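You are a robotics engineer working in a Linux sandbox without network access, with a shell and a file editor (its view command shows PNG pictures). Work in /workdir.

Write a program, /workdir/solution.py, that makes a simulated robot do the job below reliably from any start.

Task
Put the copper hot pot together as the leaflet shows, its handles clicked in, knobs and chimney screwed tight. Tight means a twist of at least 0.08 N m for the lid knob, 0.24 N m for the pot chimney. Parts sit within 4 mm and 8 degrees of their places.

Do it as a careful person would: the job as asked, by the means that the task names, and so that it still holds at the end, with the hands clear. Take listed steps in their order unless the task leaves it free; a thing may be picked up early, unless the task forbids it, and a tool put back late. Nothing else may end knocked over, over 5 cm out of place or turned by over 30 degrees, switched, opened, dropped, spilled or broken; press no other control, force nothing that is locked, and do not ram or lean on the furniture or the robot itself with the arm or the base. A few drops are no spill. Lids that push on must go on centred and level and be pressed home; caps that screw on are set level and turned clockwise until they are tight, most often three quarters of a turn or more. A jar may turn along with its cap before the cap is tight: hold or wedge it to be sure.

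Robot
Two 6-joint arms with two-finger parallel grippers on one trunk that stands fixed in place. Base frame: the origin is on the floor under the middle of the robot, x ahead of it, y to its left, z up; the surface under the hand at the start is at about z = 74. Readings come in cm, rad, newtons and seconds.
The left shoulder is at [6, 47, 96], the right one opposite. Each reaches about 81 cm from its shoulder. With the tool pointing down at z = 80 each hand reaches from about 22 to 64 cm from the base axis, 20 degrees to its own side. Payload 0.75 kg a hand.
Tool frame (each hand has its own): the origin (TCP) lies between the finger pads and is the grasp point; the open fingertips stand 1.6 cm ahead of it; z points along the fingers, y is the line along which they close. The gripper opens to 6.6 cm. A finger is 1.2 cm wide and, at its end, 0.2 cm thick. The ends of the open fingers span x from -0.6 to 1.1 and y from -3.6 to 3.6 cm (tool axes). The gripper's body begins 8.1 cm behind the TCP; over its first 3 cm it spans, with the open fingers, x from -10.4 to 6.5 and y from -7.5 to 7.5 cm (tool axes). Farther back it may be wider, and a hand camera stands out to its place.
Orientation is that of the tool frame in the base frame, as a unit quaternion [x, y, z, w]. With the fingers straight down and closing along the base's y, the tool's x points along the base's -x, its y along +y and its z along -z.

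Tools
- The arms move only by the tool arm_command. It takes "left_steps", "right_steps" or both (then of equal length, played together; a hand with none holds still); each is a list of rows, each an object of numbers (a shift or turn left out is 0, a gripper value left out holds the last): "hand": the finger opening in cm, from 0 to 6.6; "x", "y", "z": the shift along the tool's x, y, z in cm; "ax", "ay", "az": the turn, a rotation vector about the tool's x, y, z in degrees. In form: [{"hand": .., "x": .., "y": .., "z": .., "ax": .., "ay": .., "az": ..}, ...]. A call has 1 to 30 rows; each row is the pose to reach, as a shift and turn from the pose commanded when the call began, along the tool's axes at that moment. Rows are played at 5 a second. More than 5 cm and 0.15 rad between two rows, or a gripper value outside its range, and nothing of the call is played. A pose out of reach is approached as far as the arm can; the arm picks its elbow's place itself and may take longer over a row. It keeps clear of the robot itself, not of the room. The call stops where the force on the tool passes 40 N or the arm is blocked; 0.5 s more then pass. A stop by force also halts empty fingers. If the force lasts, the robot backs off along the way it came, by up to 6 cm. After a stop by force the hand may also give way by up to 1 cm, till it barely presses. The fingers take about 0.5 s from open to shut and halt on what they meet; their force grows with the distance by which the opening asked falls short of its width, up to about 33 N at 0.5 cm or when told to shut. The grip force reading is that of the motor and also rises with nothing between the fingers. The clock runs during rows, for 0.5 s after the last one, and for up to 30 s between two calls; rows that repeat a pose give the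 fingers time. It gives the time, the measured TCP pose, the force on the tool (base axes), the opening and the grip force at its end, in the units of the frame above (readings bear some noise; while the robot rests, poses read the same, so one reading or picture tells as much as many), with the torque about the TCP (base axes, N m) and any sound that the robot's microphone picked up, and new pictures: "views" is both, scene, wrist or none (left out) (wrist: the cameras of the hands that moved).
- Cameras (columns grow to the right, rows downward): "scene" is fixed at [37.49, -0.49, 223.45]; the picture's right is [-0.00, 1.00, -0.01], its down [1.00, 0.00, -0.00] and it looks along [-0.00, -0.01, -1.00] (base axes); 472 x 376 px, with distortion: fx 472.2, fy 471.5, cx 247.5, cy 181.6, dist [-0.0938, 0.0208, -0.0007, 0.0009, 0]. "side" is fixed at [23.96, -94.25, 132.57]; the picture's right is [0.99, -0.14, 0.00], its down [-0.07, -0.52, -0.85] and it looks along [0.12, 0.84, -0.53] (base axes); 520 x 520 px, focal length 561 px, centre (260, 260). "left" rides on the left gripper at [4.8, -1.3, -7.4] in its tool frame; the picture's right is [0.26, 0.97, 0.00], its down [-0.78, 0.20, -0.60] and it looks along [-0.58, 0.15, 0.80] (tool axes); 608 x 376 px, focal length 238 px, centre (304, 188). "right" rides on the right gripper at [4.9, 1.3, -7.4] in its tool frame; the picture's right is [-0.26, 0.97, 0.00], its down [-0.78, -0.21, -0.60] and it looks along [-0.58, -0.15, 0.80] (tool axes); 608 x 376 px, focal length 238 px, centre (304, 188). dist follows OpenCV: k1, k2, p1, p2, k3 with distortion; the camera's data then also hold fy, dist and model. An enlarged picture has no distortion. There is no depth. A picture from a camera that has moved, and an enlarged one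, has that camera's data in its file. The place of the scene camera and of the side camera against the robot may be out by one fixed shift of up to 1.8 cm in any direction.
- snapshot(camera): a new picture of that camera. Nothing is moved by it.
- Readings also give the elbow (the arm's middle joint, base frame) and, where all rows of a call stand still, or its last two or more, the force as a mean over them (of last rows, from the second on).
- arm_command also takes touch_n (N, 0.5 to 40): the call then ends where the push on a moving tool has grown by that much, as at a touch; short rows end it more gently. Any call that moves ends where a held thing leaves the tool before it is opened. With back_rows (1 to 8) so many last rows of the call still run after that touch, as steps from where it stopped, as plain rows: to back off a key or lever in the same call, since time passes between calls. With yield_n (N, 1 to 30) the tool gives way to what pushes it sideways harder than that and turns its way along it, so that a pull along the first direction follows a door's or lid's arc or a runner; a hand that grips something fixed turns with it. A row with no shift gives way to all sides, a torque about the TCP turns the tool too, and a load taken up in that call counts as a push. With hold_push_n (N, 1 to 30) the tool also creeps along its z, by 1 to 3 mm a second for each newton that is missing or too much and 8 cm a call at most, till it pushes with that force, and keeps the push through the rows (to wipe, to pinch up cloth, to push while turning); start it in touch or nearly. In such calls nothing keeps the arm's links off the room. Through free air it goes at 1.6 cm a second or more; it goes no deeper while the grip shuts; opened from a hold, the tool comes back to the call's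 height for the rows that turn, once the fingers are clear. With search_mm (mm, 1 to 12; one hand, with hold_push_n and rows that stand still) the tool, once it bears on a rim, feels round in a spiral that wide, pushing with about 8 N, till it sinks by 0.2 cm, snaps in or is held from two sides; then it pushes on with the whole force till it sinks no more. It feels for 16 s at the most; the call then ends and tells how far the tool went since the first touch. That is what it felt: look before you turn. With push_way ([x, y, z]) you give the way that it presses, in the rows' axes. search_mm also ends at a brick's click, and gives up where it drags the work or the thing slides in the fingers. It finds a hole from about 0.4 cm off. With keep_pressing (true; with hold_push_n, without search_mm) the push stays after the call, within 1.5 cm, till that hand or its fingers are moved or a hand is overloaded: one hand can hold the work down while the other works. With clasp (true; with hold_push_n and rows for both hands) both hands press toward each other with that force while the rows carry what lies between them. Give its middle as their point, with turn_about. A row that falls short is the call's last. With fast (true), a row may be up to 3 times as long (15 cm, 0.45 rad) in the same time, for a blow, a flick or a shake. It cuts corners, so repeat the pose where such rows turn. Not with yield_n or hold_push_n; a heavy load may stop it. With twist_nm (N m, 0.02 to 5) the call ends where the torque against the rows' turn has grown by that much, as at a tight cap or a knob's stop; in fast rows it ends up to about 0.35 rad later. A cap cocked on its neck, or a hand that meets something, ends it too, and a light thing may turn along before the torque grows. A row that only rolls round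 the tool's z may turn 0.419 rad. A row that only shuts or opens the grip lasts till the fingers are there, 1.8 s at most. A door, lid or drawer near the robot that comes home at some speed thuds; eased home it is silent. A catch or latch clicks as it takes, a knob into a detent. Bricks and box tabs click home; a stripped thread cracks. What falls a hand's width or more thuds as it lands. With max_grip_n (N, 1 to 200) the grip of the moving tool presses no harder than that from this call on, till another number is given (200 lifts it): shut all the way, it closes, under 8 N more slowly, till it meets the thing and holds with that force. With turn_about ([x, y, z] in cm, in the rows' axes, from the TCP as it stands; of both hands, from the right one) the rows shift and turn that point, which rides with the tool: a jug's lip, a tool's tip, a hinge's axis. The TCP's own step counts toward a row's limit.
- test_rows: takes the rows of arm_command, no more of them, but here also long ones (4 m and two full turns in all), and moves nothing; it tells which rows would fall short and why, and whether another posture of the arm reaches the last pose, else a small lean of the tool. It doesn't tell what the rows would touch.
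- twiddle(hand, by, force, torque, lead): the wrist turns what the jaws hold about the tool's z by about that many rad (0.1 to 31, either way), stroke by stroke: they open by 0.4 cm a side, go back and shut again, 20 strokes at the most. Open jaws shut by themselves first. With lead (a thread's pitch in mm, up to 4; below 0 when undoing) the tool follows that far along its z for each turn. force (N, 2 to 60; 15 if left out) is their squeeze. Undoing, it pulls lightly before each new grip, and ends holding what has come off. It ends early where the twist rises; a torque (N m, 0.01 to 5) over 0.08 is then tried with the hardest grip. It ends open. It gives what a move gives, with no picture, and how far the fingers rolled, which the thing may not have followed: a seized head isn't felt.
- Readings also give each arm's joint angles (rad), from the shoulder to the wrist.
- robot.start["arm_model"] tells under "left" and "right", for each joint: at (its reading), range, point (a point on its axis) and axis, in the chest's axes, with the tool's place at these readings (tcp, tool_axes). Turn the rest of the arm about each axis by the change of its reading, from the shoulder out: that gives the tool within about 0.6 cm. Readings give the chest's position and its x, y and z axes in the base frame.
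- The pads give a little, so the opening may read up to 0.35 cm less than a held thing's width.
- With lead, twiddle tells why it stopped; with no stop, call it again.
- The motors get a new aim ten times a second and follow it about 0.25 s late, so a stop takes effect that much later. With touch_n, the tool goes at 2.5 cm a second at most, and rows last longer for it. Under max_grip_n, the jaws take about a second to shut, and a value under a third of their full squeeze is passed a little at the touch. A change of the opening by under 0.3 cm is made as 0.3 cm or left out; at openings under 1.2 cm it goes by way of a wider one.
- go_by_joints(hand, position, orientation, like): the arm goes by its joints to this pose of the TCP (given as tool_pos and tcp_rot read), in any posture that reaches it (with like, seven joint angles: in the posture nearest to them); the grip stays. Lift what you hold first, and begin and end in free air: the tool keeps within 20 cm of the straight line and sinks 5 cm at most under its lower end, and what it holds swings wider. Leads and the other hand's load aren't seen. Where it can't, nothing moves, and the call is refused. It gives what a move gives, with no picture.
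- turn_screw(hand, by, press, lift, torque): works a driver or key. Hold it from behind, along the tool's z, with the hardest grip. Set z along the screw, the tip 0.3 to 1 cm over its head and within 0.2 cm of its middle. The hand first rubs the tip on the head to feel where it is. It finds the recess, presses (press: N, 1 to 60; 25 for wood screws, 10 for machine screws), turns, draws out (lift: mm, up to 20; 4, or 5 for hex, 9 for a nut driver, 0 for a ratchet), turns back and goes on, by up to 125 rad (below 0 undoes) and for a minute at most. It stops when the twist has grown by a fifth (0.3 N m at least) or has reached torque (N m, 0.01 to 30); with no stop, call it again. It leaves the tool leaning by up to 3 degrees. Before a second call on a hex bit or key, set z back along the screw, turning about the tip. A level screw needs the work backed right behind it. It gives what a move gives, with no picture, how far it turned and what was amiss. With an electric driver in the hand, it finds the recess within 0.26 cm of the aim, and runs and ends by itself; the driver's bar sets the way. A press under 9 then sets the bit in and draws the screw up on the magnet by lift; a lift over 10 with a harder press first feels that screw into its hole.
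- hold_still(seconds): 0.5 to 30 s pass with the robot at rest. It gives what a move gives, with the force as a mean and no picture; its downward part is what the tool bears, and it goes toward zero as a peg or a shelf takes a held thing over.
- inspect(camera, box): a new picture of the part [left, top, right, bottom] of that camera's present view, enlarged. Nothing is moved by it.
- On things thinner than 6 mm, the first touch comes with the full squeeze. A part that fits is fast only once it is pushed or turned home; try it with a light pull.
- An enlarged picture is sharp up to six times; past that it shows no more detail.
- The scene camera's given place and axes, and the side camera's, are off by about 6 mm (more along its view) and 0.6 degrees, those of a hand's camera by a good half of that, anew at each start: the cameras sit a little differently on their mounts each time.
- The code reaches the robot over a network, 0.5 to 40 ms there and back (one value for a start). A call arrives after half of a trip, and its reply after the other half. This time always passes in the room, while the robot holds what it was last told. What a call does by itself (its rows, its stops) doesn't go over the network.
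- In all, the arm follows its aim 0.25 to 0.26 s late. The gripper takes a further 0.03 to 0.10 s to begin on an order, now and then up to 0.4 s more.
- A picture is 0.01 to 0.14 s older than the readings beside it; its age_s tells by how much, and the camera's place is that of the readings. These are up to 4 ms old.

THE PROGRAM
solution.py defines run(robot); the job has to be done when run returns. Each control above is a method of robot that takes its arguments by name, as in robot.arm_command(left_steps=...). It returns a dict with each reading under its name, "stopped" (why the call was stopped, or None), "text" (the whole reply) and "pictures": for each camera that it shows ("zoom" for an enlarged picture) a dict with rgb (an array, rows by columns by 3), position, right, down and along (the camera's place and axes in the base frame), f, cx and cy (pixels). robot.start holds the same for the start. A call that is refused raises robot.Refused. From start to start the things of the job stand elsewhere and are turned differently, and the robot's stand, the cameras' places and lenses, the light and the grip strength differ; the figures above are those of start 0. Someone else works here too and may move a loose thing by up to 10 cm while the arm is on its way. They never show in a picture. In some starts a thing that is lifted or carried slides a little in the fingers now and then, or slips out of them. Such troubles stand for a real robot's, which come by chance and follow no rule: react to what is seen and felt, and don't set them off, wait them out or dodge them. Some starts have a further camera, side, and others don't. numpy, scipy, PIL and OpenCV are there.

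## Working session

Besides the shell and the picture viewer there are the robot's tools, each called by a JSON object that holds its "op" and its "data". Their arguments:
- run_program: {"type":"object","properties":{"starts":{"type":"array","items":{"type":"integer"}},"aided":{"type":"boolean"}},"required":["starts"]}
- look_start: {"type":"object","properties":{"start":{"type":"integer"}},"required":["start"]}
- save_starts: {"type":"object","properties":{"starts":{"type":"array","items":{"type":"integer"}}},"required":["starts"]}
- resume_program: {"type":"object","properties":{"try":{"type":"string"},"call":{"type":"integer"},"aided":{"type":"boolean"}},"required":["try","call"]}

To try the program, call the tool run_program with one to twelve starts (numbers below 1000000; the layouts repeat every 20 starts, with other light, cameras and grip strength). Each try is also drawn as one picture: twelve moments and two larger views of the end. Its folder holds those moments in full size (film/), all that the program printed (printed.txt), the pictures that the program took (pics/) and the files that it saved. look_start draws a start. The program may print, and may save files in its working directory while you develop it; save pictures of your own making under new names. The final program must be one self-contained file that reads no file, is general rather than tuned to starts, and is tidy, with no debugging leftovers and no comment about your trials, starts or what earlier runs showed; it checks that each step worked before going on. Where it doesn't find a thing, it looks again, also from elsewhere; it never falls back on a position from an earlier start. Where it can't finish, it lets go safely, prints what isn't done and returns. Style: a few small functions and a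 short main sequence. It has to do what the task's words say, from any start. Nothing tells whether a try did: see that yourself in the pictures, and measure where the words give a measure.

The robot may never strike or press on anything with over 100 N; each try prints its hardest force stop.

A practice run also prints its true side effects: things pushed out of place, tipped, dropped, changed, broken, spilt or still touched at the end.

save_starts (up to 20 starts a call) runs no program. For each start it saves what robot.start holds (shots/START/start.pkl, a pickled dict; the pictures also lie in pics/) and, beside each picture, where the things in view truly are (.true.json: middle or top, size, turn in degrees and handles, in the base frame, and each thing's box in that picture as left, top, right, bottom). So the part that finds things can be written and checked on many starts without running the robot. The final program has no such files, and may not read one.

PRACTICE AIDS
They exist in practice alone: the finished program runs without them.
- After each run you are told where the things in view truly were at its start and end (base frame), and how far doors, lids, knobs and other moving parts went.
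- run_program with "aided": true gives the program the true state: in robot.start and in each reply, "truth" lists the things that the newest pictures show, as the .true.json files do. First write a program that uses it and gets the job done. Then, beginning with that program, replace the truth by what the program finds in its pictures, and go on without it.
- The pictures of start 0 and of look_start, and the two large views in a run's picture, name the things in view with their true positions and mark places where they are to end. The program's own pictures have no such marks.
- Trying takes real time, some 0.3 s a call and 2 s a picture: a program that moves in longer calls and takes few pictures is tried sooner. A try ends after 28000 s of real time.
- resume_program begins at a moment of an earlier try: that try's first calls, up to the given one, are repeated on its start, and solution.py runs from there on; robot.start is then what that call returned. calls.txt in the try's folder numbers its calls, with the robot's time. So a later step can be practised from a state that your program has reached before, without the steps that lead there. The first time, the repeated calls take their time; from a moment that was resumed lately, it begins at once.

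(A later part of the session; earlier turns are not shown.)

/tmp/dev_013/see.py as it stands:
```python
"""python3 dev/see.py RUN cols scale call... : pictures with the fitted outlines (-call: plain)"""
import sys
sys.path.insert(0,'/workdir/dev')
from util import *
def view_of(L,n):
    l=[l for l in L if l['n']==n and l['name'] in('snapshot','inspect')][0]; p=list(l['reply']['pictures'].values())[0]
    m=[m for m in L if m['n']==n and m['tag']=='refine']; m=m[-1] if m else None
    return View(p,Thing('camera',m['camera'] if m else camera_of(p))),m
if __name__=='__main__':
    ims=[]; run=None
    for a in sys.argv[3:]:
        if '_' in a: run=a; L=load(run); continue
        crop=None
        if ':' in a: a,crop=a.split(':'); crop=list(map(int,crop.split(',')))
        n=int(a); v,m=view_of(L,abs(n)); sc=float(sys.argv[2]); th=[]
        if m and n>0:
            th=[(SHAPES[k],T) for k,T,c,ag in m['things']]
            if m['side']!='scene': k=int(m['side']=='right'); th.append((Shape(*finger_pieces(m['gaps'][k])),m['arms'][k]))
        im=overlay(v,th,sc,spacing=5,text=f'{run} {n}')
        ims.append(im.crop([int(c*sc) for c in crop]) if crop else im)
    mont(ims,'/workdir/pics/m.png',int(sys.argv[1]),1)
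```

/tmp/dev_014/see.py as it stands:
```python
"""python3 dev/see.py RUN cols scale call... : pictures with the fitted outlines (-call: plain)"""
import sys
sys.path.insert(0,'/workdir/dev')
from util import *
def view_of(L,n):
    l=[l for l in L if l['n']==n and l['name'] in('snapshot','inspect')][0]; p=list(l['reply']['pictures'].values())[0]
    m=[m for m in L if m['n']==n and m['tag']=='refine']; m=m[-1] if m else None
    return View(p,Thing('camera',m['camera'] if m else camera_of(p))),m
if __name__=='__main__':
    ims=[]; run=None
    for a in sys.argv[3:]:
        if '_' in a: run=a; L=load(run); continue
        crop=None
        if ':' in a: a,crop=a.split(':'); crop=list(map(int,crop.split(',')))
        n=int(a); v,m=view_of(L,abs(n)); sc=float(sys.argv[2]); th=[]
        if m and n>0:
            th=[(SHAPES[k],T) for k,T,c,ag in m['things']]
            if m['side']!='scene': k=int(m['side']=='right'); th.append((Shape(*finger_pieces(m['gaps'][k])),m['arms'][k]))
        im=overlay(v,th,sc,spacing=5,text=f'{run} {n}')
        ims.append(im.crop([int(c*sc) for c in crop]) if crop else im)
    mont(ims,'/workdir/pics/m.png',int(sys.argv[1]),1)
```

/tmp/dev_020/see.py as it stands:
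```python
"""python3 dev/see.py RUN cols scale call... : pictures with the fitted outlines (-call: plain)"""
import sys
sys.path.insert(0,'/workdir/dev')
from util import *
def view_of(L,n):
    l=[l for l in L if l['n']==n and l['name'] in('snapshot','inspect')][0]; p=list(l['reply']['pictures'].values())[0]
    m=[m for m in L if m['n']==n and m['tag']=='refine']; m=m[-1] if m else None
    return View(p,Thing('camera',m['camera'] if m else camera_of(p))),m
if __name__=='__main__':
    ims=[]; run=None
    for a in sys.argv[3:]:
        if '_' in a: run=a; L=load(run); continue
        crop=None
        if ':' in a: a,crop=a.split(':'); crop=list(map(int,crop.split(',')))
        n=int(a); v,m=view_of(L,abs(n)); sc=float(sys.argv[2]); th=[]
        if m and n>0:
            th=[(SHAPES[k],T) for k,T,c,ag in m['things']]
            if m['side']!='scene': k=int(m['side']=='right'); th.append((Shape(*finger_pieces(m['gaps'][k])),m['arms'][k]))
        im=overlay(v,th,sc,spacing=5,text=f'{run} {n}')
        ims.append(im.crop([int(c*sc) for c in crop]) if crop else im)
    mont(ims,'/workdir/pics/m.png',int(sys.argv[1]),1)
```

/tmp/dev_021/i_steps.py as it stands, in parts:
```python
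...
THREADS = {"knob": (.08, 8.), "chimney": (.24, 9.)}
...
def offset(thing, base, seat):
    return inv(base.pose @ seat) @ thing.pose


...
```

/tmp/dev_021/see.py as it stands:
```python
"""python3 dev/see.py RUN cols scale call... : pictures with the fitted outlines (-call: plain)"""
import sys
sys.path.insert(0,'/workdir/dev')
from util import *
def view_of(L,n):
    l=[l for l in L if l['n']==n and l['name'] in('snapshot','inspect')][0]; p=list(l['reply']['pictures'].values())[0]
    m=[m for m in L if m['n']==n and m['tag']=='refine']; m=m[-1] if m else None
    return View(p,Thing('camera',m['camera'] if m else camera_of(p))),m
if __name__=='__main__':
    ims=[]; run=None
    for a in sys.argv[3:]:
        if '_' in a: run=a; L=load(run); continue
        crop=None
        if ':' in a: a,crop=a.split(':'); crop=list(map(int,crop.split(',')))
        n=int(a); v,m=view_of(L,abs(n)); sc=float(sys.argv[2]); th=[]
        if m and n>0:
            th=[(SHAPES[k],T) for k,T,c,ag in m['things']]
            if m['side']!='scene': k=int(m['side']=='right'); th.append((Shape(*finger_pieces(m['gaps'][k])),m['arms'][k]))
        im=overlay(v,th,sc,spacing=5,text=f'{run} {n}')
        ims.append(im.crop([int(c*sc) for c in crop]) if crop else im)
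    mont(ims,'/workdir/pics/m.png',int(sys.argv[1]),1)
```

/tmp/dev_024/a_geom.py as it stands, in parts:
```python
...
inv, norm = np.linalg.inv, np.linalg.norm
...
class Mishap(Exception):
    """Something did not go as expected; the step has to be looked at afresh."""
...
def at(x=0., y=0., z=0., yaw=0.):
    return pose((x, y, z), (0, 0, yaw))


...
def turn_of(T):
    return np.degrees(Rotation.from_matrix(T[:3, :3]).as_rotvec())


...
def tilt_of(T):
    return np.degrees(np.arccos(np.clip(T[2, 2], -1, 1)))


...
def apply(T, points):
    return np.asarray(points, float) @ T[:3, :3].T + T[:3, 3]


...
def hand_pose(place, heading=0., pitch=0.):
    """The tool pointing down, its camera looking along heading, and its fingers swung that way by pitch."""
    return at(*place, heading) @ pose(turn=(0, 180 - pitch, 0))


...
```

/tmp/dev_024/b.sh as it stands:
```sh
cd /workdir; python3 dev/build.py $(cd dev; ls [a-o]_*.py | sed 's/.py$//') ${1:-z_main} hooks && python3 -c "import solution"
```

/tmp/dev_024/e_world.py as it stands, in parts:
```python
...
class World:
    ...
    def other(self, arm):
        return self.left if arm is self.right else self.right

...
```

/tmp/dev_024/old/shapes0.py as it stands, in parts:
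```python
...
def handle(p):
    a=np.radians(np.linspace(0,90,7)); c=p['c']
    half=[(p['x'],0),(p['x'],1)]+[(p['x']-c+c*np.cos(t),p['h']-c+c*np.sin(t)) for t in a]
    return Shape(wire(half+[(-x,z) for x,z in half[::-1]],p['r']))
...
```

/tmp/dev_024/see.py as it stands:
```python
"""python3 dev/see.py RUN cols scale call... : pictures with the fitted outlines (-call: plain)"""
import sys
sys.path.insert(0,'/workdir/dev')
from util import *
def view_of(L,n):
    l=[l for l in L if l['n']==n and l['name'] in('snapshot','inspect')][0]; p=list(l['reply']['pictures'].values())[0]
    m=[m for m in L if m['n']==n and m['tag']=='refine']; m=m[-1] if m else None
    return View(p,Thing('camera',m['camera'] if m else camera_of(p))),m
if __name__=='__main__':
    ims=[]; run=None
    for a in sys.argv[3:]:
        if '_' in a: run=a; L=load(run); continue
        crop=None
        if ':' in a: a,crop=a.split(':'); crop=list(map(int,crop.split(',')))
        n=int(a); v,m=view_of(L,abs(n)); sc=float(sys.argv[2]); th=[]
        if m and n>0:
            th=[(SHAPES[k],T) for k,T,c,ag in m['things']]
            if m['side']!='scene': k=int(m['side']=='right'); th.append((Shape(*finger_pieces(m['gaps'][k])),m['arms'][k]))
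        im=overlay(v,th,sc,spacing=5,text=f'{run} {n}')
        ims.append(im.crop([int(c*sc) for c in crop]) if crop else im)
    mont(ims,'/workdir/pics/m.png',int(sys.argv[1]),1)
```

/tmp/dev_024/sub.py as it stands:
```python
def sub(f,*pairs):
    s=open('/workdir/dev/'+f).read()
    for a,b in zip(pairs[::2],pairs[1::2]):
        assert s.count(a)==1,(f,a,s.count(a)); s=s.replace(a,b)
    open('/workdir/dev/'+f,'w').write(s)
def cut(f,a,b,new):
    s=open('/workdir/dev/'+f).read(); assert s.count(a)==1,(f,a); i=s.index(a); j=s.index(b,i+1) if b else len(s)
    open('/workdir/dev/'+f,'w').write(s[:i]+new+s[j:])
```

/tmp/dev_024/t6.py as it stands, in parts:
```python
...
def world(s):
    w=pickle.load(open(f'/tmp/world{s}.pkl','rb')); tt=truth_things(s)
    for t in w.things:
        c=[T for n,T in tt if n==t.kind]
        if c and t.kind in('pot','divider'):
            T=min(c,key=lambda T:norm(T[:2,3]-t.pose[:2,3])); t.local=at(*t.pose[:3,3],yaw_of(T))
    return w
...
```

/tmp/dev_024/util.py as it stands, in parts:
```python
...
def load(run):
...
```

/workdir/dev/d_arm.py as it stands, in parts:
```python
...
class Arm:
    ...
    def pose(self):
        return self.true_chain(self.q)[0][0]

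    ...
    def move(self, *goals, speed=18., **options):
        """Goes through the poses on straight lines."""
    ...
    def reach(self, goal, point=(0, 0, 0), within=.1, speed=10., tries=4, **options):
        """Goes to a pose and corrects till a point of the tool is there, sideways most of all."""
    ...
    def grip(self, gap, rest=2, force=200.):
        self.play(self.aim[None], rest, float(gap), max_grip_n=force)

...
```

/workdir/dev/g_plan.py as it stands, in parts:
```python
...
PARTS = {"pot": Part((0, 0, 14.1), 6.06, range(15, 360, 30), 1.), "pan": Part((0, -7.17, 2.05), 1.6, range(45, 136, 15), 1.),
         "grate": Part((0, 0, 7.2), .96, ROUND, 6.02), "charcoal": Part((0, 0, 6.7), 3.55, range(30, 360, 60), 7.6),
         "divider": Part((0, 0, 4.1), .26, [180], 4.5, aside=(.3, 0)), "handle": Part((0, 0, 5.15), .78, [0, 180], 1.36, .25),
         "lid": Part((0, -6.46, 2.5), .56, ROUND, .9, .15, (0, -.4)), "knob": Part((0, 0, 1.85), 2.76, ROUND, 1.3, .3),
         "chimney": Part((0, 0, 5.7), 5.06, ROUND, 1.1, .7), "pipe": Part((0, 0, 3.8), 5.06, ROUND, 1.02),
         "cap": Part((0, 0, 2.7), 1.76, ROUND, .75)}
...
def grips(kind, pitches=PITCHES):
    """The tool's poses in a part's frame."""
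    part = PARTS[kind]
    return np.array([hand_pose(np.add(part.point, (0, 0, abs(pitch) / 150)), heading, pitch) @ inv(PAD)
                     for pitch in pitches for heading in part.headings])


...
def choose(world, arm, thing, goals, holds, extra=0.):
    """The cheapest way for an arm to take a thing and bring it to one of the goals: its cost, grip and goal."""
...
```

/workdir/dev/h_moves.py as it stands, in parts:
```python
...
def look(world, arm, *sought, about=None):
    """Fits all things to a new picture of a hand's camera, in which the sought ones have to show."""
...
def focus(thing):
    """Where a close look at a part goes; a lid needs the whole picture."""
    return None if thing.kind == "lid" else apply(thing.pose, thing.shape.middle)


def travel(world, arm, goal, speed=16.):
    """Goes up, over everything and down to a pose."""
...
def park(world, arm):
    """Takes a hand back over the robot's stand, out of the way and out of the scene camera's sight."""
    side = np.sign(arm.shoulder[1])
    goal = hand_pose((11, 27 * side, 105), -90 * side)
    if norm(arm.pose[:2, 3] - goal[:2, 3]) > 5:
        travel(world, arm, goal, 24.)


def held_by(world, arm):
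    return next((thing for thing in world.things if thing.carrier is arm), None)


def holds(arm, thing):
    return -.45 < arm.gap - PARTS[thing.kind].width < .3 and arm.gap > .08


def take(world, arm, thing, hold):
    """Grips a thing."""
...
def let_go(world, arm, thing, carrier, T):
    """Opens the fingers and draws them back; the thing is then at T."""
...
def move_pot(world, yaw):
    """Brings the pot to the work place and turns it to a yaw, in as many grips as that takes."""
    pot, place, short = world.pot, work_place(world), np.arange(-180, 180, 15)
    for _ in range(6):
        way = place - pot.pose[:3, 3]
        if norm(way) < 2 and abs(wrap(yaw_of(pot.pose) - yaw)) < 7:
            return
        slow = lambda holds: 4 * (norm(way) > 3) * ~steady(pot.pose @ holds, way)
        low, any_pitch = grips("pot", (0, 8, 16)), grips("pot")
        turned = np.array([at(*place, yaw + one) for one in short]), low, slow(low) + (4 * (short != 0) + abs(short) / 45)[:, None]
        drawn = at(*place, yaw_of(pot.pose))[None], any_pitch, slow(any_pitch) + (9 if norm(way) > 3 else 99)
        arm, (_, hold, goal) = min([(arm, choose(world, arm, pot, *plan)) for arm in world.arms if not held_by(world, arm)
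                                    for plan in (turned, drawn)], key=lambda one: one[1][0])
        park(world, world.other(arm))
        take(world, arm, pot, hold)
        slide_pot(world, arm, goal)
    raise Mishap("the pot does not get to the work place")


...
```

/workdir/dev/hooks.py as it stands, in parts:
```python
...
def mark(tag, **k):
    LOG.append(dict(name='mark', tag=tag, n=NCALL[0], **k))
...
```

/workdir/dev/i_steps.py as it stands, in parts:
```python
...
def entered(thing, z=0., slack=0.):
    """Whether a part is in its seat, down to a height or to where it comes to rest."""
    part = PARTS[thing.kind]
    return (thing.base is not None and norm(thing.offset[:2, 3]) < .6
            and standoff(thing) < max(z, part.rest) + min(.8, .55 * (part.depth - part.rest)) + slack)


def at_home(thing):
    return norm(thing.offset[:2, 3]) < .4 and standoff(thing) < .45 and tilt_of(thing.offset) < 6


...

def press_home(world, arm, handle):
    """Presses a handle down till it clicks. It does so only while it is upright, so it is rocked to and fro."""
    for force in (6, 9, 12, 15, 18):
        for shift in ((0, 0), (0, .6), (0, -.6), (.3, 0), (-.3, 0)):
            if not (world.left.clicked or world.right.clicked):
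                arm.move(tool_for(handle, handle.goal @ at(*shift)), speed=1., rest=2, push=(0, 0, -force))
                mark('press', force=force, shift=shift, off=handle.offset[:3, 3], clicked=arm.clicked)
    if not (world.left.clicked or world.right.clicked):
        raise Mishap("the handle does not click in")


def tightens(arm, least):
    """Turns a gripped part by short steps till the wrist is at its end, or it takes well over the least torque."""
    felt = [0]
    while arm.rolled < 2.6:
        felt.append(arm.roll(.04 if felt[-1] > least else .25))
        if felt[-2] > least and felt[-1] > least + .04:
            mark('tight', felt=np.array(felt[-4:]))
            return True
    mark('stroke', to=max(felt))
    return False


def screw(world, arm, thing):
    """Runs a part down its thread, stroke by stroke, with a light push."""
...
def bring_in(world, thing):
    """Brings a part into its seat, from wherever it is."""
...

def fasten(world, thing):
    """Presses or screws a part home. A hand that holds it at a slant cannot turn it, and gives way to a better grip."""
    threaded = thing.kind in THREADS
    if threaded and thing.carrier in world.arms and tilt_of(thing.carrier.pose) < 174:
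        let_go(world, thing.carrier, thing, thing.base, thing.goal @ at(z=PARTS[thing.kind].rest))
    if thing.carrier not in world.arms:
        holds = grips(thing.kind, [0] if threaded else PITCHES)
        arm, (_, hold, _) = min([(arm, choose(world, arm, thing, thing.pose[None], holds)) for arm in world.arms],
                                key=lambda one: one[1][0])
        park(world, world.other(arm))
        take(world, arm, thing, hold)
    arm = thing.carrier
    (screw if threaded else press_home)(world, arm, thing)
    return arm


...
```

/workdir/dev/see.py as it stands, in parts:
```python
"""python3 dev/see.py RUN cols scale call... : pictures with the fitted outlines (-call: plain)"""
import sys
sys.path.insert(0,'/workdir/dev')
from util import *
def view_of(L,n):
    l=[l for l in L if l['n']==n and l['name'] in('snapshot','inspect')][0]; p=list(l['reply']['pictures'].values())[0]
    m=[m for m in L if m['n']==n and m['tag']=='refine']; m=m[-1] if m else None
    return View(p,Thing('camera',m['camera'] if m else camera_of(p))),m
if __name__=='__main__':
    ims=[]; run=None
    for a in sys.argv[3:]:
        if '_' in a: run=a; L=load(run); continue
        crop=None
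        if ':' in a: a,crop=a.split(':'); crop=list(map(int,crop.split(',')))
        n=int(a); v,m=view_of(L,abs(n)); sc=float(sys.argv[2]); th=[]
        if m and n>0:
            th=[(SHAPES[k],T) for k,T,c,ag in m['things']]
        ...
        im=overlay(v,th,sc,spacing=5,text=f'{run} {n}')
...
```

```bash
cd /workdir; cat > /tmp/l8.py <<'E'
import sys
sys.path.insert(0,'/workdir/dev')
from util import *
for run in sys.argv[1:]:
    L=pickle.load(open(f'/workdir/runs/{run}/log.pkl','rb')); last=None
    for i,l in enumerate(L):
        if l['name']=='arm_command': last=l
        if l['tag']=='refine': P=[T for k,T,c,g in l['things'] if k=='pot'][0]
        if l['tag'] in('press','peck'):
            r=last['reply']; s='left' if 'left_steps' in last['args'] else 'right'; p=np.array(r[s+'_tool_pos'])
            ts=[t for t in r.get('truth') or [] if 'handle' in t['name']]; t=min(ts,key=lambda t:norm(np.array(t['centre'])-p)) if ts else None
            pot=[t for t in r['truth'] if 'pot' in t['name']][0]; PT=at(*pot['centre'][:2],74,pot['yaw'])
            print(last['n'],l.get('force'),l.get('shift'),'F',r[s+'_ft_force'],'gap',r[s+'_finger_gap'],'off',l['off'],'| mid',apply(inv(PT),t['centre']),t['foot_top_z'],'t',t['tilt'],'yaw',t['yaw']-pot['yaw'],'pot',pot['centre'],pot['tilt'],'SNAP' if l.get('clicked') else '')
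print(t)
E
python3 /tmp/l8.py 025_start100; grep -n "inspect\|snapshot" runs/025_start100/calls.txt | tail -22 | cut -c1-60 | head -14
```

```text
394 None None F [6.0, -7.7, 8.1] gap 0.69 off [-0.05  0.01  0.04] | mid [11.48  0.15 12.6 ] [83.7, 89.5] t 0 yaw 0.0 pot [32.2, -9.0, 81.2] 0 
396 6 (0, 0) F [13.3, -19.4, 2.6] gap 0.69 off [ 0.01 -0.13  0.04] | mid [11.51  0.28 12.6 ] [83.6, 89.5] t 3 yaw 0.0 pot [32.2, -9.0, 81.2] 0 
397 6 (0, 0.6) F [-5.8, 14.2, 5.2] gap 0.68 off [-0.01  0.17 -0.01] | mid [11.34  0.17 12.6 ] [83.6, 89.5] t 3 yaw 0.0 pot [32.2, -9.0, 81.2] 0 
398 6 (0, -0.6) F [12.5, -21.9, 2.6] gap 0.68 off [ 0.1  -0.12  0.03] | mid [11.51  0.28 12.6 ] [83.6, 89.6] t 3 yaw 1.0 pot [32.2, -9.0, 81.2] 0 
399 6 (0.3, 0) F [16.3, -19.7, 2.5] gap 0.68 off [ 0.24 -0.13  0.02] | mid [11.51  0.08 12.6 ] [83.6, 89.6] t 3 yaw 0.0 pot [32.2, -8.9, 81.2] 0 
400 6 (-0.3, 0) F [-8.5, 12.5, 5.1] gap 0.68 off [-0.02 -0.1  -0.06] | mid [11.43  0.03 12.6 ] [83.7, 89.5] t 1 yaw 0.0 pot [32.2, -8.9, 81.2] 0 
401 9 (0, 0) F [14.4, -19.7, 5.1] gap 0.68 off [ 0.19 -0.26 -0.03] | mid [11.51  0.08 12.6 ] [83.6, 89.6] t 3 yaw 0.0 pot [32.2, -8.9, 81.2] 0 
402 9 (0, 0.6) F [-5.4, 12.7, 7.7] gap 0.68 off [ 0.19  0.1  -0.16] | mid [11.29  0.06 12.6 ] [83.6, 89.5] t 3 yaw 0.0 pot [32.2, -8.9, 81.2] 0 
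403 9 (0, -0.6) F [10.8, -21.7, 4.1] gap 0.68 off [ 0.33 -0.22 -0.1 ] | mid [11.49  0.31 12.6 ] [83.6, 89.6] t 4 yaw 0.0 pot [32.3, -8.9, 81.2] 0 
404 9 (0.3, 0) F [14.4, -20.0, 4.3] gap 0.68 off [ 0.33 -0.18 -0.1 ] | mid [11.49  0.31 12.6 ] [83.6, 89.6] t 3 yaw 0.0 pot [32.3, -8.9, 81.2] 0 
405 9 (-0.3, 0) F [-9.1, 12.0, 8.5] gap 0.68 off [ 0.02 -0.17 -0.23] | mid [11.37 -0.09 12.6 ] [83.6, 89.5] t 2 yaw -1.0 pot [32.3, -8.9, 81.2] 0 
406 12 (0, 0) F [13.0, -18.0, 7.2] gap 0.68 off [ 0.31 -0.32 -0.26] | mid [11.54  0.02 12.6 ] [83.6, 89.6] t 3 yaw -1.0 pot [32.3, -8.9, 81.2] 0 
407 12 (0, 0.6) F [-3.0, 7.8, 9.5] gap 0.68 off [ 0.43 -0.03 -0.45] | mid [11.41  0.05 12.6 ] [83.6, 89.5] t 3 yaw 0.0 pot [32.3, -8.9, 81.2] 0 
408 12 (0, -0.6) F [13.5, -21.7, 4.7] gap 0.68 off [ 0.56 -0.32 -0.44] | mid [11.49  0.1  12.6 ] [83.6, 89.6] t 4 yaw 0.0 pot [32.3, -8.8, 81.3] 0 
409 12 (0.3, 0) F [3.4, -3.7, -2.0] gap 0.68 off [ 0.66 -0.3  -0.42] | mid [11.38  0.27 12.6 ] [83.6, 89.6] t 3 yaw 0.0 pot [32.4, -8.8, 81.2] 0 
410 12 (-0.3, 0) F [-5.9, 5.8, 9.2] gap 0.43 off [ 0.64 -0.26 -1.22] | mid [11.35  0.14 12.6 ] [83.7, 89.5] t 1 yaw 0.0 pot [32.4, -8.8, 81.2] 0 
411 15 (0, 0) F [12.8, -17.7, 4.4] gap 0.4 off [ 0.8  -0.36 -1.27] | mid [11.38  0.27 12.6 ] [83.6, 89.6] t 3 yaw 0.0 pot [32.4, -8.8, 81.2] 0 
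412 15 (0, 0.6) F [0.7, 4.0, -2.9] gap 0.4 off [ 1.02 -0.33 -1.25] | mid [11.34  0.16 12.6 ] [83.6, 89.6] t 3 yaw -1.0 pot [32.4, -8.7, 81.2] 0 
413 15 (0, -0.6) F [7.5, -18.9, 4.1] gap 0.43 off [ 1.14 -0.46 -1.32] | mid [11.51  0.06 12.6 ] [83.6, 89.6] t 3 yaw -1.0 pot [32.4, -8.7, 81.2] 0 
414 15 (0.3, 0) F [3.8, -5.3, -4.1] gap 0.42 off [ 1.22 -0.44 -1.3 ] | mid [11.37  0.1  12.6 ] [83.6, 89.6] t 3 yaw 0.0 pot [32.4, -8.6, 81.2] 0 
415 15 (-0.3, 0) F [-12.0, 13.8, 7.4] gap 0.38 off [ 1.1  -0.47 -1.61] | mid [11.42  0.01 12.6 ] [83.7, 89.5] t 0 yaw -1.0 pot [32.4, -8.6, 81.2] 0 
416 18 (0, 0) F [11.0, -16.9, 4.0] gap 0.34 off [ 1.4  -0.42 -1.89] | mid [11.37  0.1  12.6 ] [83.6, 89.6] t 3 yaw -1.0 pot [32.4, -8.6, 81.2] 0 
417 18 (0, 0.6) F [-8.1, 16.3, -8.0] gap 0.33 off [ 1.57 -0.51 -1.85] | mid [11.41  0.24 12.6 ] [83.6, 89.6] t 3 yaw 0.0 pot [32.5, -8.6, 81.3] 0 
418 18 (0, -0.6) F [4.9, -16.2, 0.0] gap 0.32 off [ 1.73 -0.51 -2.09] | mid [11.41  0.24 12.6 ] [83.6, 89.6] t 3 yaw 0.0 pot [32.5, -8.5, 81.2] 0 
419 18 (0.3, 0) F [3.0, -5.5, -3.8] gap 0.32 off [ 1.79 -0.5  -2.08] | mid [11.36  0.13 12.6 ] [83.6, 89.6] t 3 yaw -1.0 pot [32.5, -8.5, 81.2] 0 
420 18 (-0.3, 0) F [-5.6, 6.6, -5.5] gap 0.3 off [ 1.47 -0.59 -2.05] | mid [11.37  0.1  12.6 ] [83.7, 89.6] t 3 yaw -1.0 pot [32.7, -8.5, 81.3] 0 
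{'name': 'loop handle', 'centre': [38.3, 1.4, 86.6], 'size': [0.8, 5.3, 5.7], 'yaw': 59.0, 'tilt': 3, 'foot_top_z': [83.7, 89.6]}
343:343 471.6 s inspect
347:347 475.2 s inspect
350:350 477.7 s inspect
355:355 483.8 s inspect
360:360 490.2 s inspect
366:366 499.4 s snapshot
368:368 501.0 s inspect
375:375 510.6 s inspect
379:379 519.6 s snapshot
381:381 522.1 s inspect
385:385 526.0 s inspect
389:389 529.6 s inspect
392:392 532.2 s inspect
395:395 535.4 s inspect
```

```bash
cd /workdir
cat > /tmp/e2.py <<'E'
import sys; sys.path.insert(0,'/workdir/dev')
from sub import *
cut('i_steps.py','def press_home','def tightens','''def press_home(world, handle):
    """Presses on a handle's bar with both fingertips, harder and harder, till it clicks."""
    touches = np.array([hand_pose((0, 0, 5.25), heading, pitch) @ at(-.3, 0, -2) for pitch in (0, 8, 16) for heading in (90, 270)])
    arm, touch, _ = best_arm(world, handle, (handle.pose[None], touches))
    travel(world, arm, at(z=3) @ handle.goal @ touch)
    look(world, arm, handle)
    arm.reach(at(z=1) @ handle.goal @ touch, within=.15, tries=2, hand=1.5)
    look(world, arm, handle, about=apply(handle.pose, (0, 0, 4)))
    arm.reach(at(z=.7) @ handle.goal @ touch, speed=4., tries=3)
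    arm.move(at(z=-.1) @ handle.goal @ touch, speed=2.)
    for force in range(4, 26, 3):
        mark('press', force=force - 3, off=(inv(handle.goal) @ arm.pose @ inv(touch))[:3, 3], clicked=arm.clicked)
        if not arm.clicked and (arm.pose @ inv(touch) - handle.goal)[2, 3] > -.6:
            arm.move(at(z=-.2) @ arm.pose, speed=1., push=(0, 0, -force))
    arm.move(at(z=4) @ arm.pose, speed=6.)
    arm.grip(6.6)
    if not arm.clicked:
        raise Mishap("the handle does not click in")
    return arm


''')
cut('i_steps.py','def fasten','# -----','''def screw_home(world, thing):
    """Screws a part tight. A hand that holds it at a slant cannot turn it, and gives way to a better grip."""
    arm = thing.carrier
    if arm in world.arms and tilt_of(arm.pose) < 174:
        let_go(world, arm, thing, thing.base, thing.goal @ at(z=PARTS[thing.kind].rest))
    if thing.carrier is not arm or arm not in world.arms:
        arm, hold, _ = best_arm(world, thing, (thing.pose[None], grips(thing.kind, [0])))
        take(world, arm, thing, hold)
    screw(world, arm, thing)
    return arm


def install(world, thing):
    """Brings a part to its seat and home, from whatever state it is in."""
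    if not (thing.kind in ("handle", *THREADS) and entered(thing, slack=.2)):
        bring_in(world, thing)
    arm = screw_home(world, thing) if thing.kind in THREADS else thing.carrier
    if arm in world.arms:
        let_go(world, arm, thing, thing.base, thing.goal)
    if thing.kind == "handle" and not (world.left.clicked or world.right.clicked):
        arm = press_home(world, thing)
    look(world, arm, thing, about=focus(thing))
    mark('placed', kind=thing.kind, off=thing.offset[:3, 3], turn=turn_of(thing.offset))
    if not at_home(thing):
        raise Mishap(f"the {thing.kind} does not sit right")
    thing.placed = True


''')
sub('h_moves.py','''def holds(arm, thing):''','''def best_arm(world, thing, *plans):
    """The free arm, grip and goal that suit one of the plans best; the other arm makes way."""
    tries = [(arm, *choose(world, arm, thing, *plan)) for arm in world.arms if not held_by(world, arm) for plan in plans]
    arm, _, hold, goal = min(tries, key=lambda one: one[1])
    park(world, world.other(arm))
    return arm, hold, goal


def holds(arm, thing):''','''        arm, (_, hold, goal) = min([(arm, choose(world, arm, pot, *plan)) for arm in world.arms if not held_by(world, arm)
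                                    for plan in (turned, drawn)], key=lambda one: one[1][0])
        park(world, world.other(arm))
''','''        arm, hold, goal = best_arm(world, pot, turned, drawn)
''')
E
python3 /tmp/e2.py && bash dev/b.sh z_res
```

```text
(no output)
```

{"op": "resume_program", "data": {"try": "024_start100", "call": 361, "aided": true}}

```text
start 100: the program ran to its end; ended at 695 s after 150 calls; force stops 0; side effects: none; picture: runs/027_start100/film.png
truly, at the start (base frame, cm): copper hot pot middle [44.5, -8.0, 81.2], turned -90.0 degrees; ash pan middle [27.5, 16.5, 76.0], turned 180.0 degrees; fire grate middle [34.2, -31.0, 78.5], turned -93.0 degrees; charcoal stick middle [33.7, -40.0, 78.1], turned -93.0 degrees; broth divider middle [31.1, -52.0, 76.9], turned -93.0 degrees; broth divider middle [35.1, -52.2, 76.9], turned -93.0 degrees; broth divider middle [39.1, -52.4, 76.9], turned -93.0 degrees; broth divider middle [43.1, -52.6, 76.9], turned -93.0 degrees; half lid middle [37.5, 17.5, 75.9], turned -90.0 degrees; half lid middle [50.3, 17.5, 75.9], turned -90.0 degrees; draught pipe middle [55.6, -33.1, 76.9], turned -93.0 degrees; damper cap middle [52.1, -42.9, 76.1], turned -93.0 degrees; loop handle middle [42.0, 34.5, 77.3], turned -90.0 degrees; loop handle middle [51.0, 34.5, 77.3], turned -90.0 degrees; lid knob middle [27.0, 34.5, 75.7], turned -90.0 degrees; lid knob middle [33.0, 34.5, 75.7], turned -90.0 degrees
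truly, at the end (base frame, cm): copper hot pot middle [32.2, -7.8, 81.2], turned -65.0 degrees; ash pan middle [28.2, -9.6, 76.2], turned -65.0 degrees; fire grate middle [32.2, -7.9, 86.6], turned 10.0 degrees; charcoal stick middle [32.2, -7.9, 86.7], turned 10.0 degrees; broth divider middle [38.1, -10.0, 82.5], turned -20.0 degrees; broth divider middle [34.4, -1.8, 82.5], turned 69.0 degrees; broth divider middle [29.9, -14.0, 82.5], turned -110.0 degrees; broth divider middle [26.2, -5.6, 82.5], turned 159.0 degrees; half lid middle [37.5, 17.5, 75.9], turned -90.0 degrees; half lid middle [50.3, 17.5, 75.9], turned -90.0 degrees; draught pipe middle [55.6, -33.1, 76.9], turned -93.0 degrees; damper cap middle [52.1, -42.9, 76.1], turned -93.0 degrees; loop handle middle [37.0, -18.2, 86.5], turned -65.0 degrees; loop handle middle [27.5, 2.6, 86.5], turned -65.0 degrees; lid knob middle [27.0, 34.5, 75.7], turned -90.0 degrees; lid knob middle [33.0, 34.5, 75.7], turned -90.0 degrees
trouble: the left arm stopped: stopped in row 6 (left hand): the held thing left the tool; the commanded pose is now the measured one
```

```bash
cd /workdir; python3 dev/brief.py $(ls runs | tail -1); python3 /tmp/l8.py $(ls runs | tail -1)
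```

```text
027_start100 !!373 the left arm stopped: stopped in row 6 (left hand): the held thing lef!! again pot 0.43 by -0.1 0.0 again handle 1.02 by -0.7 0.1 peck+(0.33) snap@427 10N 13N 16N 19N 22N handle 0.1 0.4 -0.9 /0d POT peck+(0.10) snap@508 19N 22N handle 0.1 -0.3 -0.2 /0d
408 None None F [-4.4, 5.9, 2.9] gap 0.43 off [-0.04  0.26  0.31] | mid [11.34  0.17 13.7 ] [84.8, 90.6] t 2 yaw 1.0 pot [32.2, -9.0, 81.2] 0 
424 1 None F [1.6, 1.8, 7.4] gap 1.51 off [-0.35  0.09 -0.23] | mid [11.54  0.06 12.6 ] [83.6, 89.5] t 3 yaw 0.0 pot [32.2, -9.0, 81.2] 0 
425 4 None F [-1.1, 3.2, 16.5] gap 1.51 off [-0.37 -0.01 -0.25] | mid [11.54  0.06 12.6 ] [83.6, 89.5] t 3 yaw 0.0 pot [32.2, -9.0, 81.3] 0 
426 7 None F [1.2, 2.9, 20.8] gap 1.51 off [-0.38 -0.01 -0.27] | mid [11.54  0.06 12.6 ] [83.6, 89.5] t 3 yaw 0.0 pot [32.2, -9.0, 81.3] 0 
427 10 None F [3.7, 7.0, 23.8] gap 1.45 off [-0.33  0.11 -0.33] | mid [11.48  0.15 12.5 ] [83.6, 89.4] t 1 yaw 0.0 pot [32.2, -9.0, 81.3] 0 SNAP
427 13 None F [3.7, 7.0, 23.8] gap 1.45 off [-0.33  0.11 -0.33] | mid [11.48  0.15 12.5 ] [83.6, 89.4] t 1 yaw 0.0 pot [32.2, -9.0, 81.3] 0 SNAP
427 16 None F [3.7, 7.0, 23.8] gap 1.45 off [-0.33  0.11 -0.33] | mid [11.48  0.15 12.5 ] [83.6, 89.4] t 1 yaw 0.0 pot [32.2, -9.0, 81.3] 0 SNAP
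427 19 None F [3.7, 7.0, 23.8] gap 1.45 off [-0.33  0.11 -0.33] | mid [11.48  0.15 12.5 ] [83.6, 89.4] t 1 yaw 0.0 pot [32.2, -9.0, 81.3] 0 SNAP
427 22 None F [3.7, 7.0, 23.8] gap 1.45 off [-0.33  0.11 -0.33] | mid [11.48  0.15 12.5 ] [83.6, 89.4] t 1 yaw 0.0 pot [32.2, -9.0, 81.3] 0 SNAP
489 None None F [2.4, -5.3, 10.1] gap 0.68 off [-0.02 -0.11  0.09] | mid [-11.45   0.04  12.6 ] [83.7, 89.4] t 0 yaw 0.0 pot [32.2, -7.8, 81.2] 0 
502 1 None F [-4.9, 8.4, 3.0] gap 1.53 off [ 0.02 -0.08 -0.1 ] | mid [-11.41   0.14  12.6 ] [83.7, 89.5] t 0 yaw 0.0 pot [32.2, -7.8, 81.2] 0 
503 4 None F [-1.4, 0.2, 11.0] gap 1.54 off [-0.16 -0.07 -0.15] | mid [-11.36   0.    12.6 ] [83.6, 89.6] t 3 yaw 0.0 pot [32.2, -7.8, 81.2] 0 
504 7 None F [0.5, -1.4, 15.6] gap 1.54 off [-0.15 -0.12 -0.17] | mid [-11.36   0.    12.6 ] [83.6, 89.5] t 3 yaw 0.0 pot [32.2, -7.8, 81.2] 0 
505 10 None F [5.4, -10.8, 21.5] gap 1.54 off [-0.15 -0.15 -0.18] | mid [-11.36   0.    12.6 ] [83.6, 89.5] t 3 yaw 0.0 pot [32.2, -7.8, 81.2] 0 
506 13 None F [1.2, -2.4, 21.4] gap 1.54 off [-0.13 -0.07 -0.18] | mid [-11.45   0.04  12.6 ] [83.6, 89.5] t 3 yaw 0.0 pot [32.2, -7.8, 81.2] 0 
507 16 None F [6.3, -13.1, 26.9] gap 1.54 off [-0.13 -0.03 -0.21] | mid [-11.45   0.04  12.6 ] [83.6, 89.5] t 3 yaw 0.0 pot [32.2, -7.8, 81.3] 0 
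508 19 None F [5.8, -10.7, 28.1] gap 1.48 off [-0.02 -0.1  -0.25] | mid [-11.45   0.04  12.5 ] [83.6, 89.4] t 1 yaw 0.0 pot [32.2, -7.8, 81.3] 0 SNAP
508 22 None F [5.8, -10.7, 28.1] gap 1.48 off [-0.02 -0.1  -0.25] | mid [-11.45   0.04  12.5 ] [83.6, 89.4] t 1 yaw 0.0 pot [32.2, -7.8, 81.3] 0 SNAP
{'name': 'loop handle', 'centre': [27.4, 2.6, 86.5], 'size': [0.8, 5.3, 5.7], 'yaw': -65.0, 'tilt': 1, 'foot_top_z': [83.6, 89.4]}
```

```bash
cd /workdir; cat dev/l1.py; python3 dev/l1.py 027_start100 370 394 handle | cut -c1-220; grep -n "inspect\|snapshot" runs/027_start100/calls.txt | sed -n '/^36[0-9]/,/^41[0-9]/p' | cut -d: -f2 | tr '\n' ';'
```

```text
import sys
sys.path.insert(0,'/workdir/dev')
from util import *
run,a,b=sys.argv[1],int(sys.argv[2]),int(sys.argv[3]); L=pickle.load(open(f'/workdir/runs/{run}/log.pkl','rb'))
for l in L:
    if l['name']=='arm_command' and a<=l['n']<=b:
        r=l['reply']; s='left' if 'left_steps' in l['args'] else 'right'; p=np.array(r[s+'_tool_pos']); o=''
        for name in sys.argv[4:]:
            ts=[t for t in r.get('truth') or [] if name in t['name']]
            if ts: t=min(ts,key=lambda t:norm(np.array(t['centre'])-p)); o+=' | %s %.1f %.1f z%.1f y%.0f t%d'%(name[:4],*t['centre'][:2],t['foot_top_z'][0],t['yaw'],t['tilt'])
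        who=[w for w in l['who'] if w not in('follow','_logged_follow','play','call','move')][-2:]
        print(l['n'],'/'.join(w[:6] for w in who),p,'q6 %.2f Tz %.2f g%.2f %.0fN'%(r[s+'_joint angles'][6],r[s+'_torque'][2],r[s+'_finger_gap'],r[s+'_finger_force'])+o,(r['stopped'] or '')[:50])
370 take/reach [42.1  34.25 80.64] q6 0.29 Tz -0.07 g2.59 0N | hand 42.0 34.5 z74.4 y-90 t0 
371 take/reach [42.04 34.32 80.54] q6 0.29 Tz 0.01 g2.59 0N | hand 42.0 34.5 z74.4 y-90 t0 
372 take/grip [42.01 34.33 80.56] q6 0.29 Tz -0.08 g0.70 23N | hand 42.0 34.5 z74.4 y-89 t1 
373 fetch/lift [42.01 34.28 83.46] q6 0.30 Tz -0.02 g0.00 18N | hand 41.4 34.4 z75.4 y-90 t0 stopped in row 6 (left hand): the held thing left 
374 back_o/grip [42.03 34.32 83.46] q6 0.30 Tz 0.07 g1.20 0N | hand 41.4 34.4 z75.4 y-90 t0 
375 recove/back_o [42.9  34.39 87.05] q6 0.31 Tz 0.05 g1.20 0N | hand 41.4 34.4 z75.4 y-90 t0 
376 back_o/grip [42.97 34.5  87.16] q6 0.31 Tz -0.04 g6.60 0N | hand 41.4 34.4 z75.4 y-90 t0 
378 park/travel [ 10.24  26.53 105.06] q6 -0.19 Tz 0.06 g6.60 0N | hand 41.4 34.4 z75.4 y-90 t0 
381 take/travel [42.15 34.6  85.74] q6 0.29 Tz -0.04 g6.60 0N | hand 41.4 34.4 z75.4 y-90 t0 
382 take/travel [42.26 34.54 84.46] q6 0.28 Tz -0.02 g6.60 0N | hand 41.4 34.4 z75.4 y-90 t0 
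384 take/reach [42.04 34.18 82.8 ] q6 0.29 Tz -0.08 g6.60 0N | hand 41.4 34.4 z75.4 y-90 t0 
386 take/reach [42.   34.22 82.78] q6 0.29 Tz 0.08 g2.59 0N | hand 41.4 34.4 z75.4 y-90 t0 
387 take/reach [41.56 34.35 80.48] q6 0.28 Tz -0.08 g2.59 0N | hand 41.4 34.4 z75.4 y-90 t0 
388 take/reach [41.53 34.34 80.48] q6 0.28 Tz 0.00 g2.59 0N | hand 41.4 34.4 z75.4 y-90 t0 
389 take/reach [41.52 34.33 80.5 ] q6 0.28 Tz 0.00 g2.59 0N | hand 41.4 34.4 z75.4 y-90 t0 
390 take/grip [41.52 34.34 80.53] q6 0.28 Tz -0.06 g0.45 23N | hand 41.3 34.4 z75.4 y-90 t1 
391 fetch/lift [41.76 34.24 83.38] q6 0.29 Tz 0.02 g0.45 24N | hand 41.6 34.3 z78.3 y-90 t1 
393 lower_/travel [38.04  0.85 95.01] q6 -2.64 Tz 0.00 g0.45 23N | hand 38.5 0.9 z89.9 y57 t1 
394 lower_/travel [38.14  0.73 93.32] q6 -2.64 Tz 0.01 g0.45 22N | hand 38.6 0.7 z88.2 y57 t1 
360 490.2 s inspect;366 499.4 s snapshot;368 501.0 s inspect;379 518.9 s inspect;380 520.1 s inspect;383 525.3 s snapshot;385 526.8 s inspect;392 535.9 s inspect;395 544.2 s snapshot;397 546.6 s inspect;399 548.3 s inspect;403 551.9 s inspect;406 554.4 s inspect;409 557.3 s inspect;417 572.0 s snapshot;
```

```bash
cd /workdir; python3 dev/see.py 2 1.1 027_start100 368 383 385 392 397 403
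```

```text
(no output)
```

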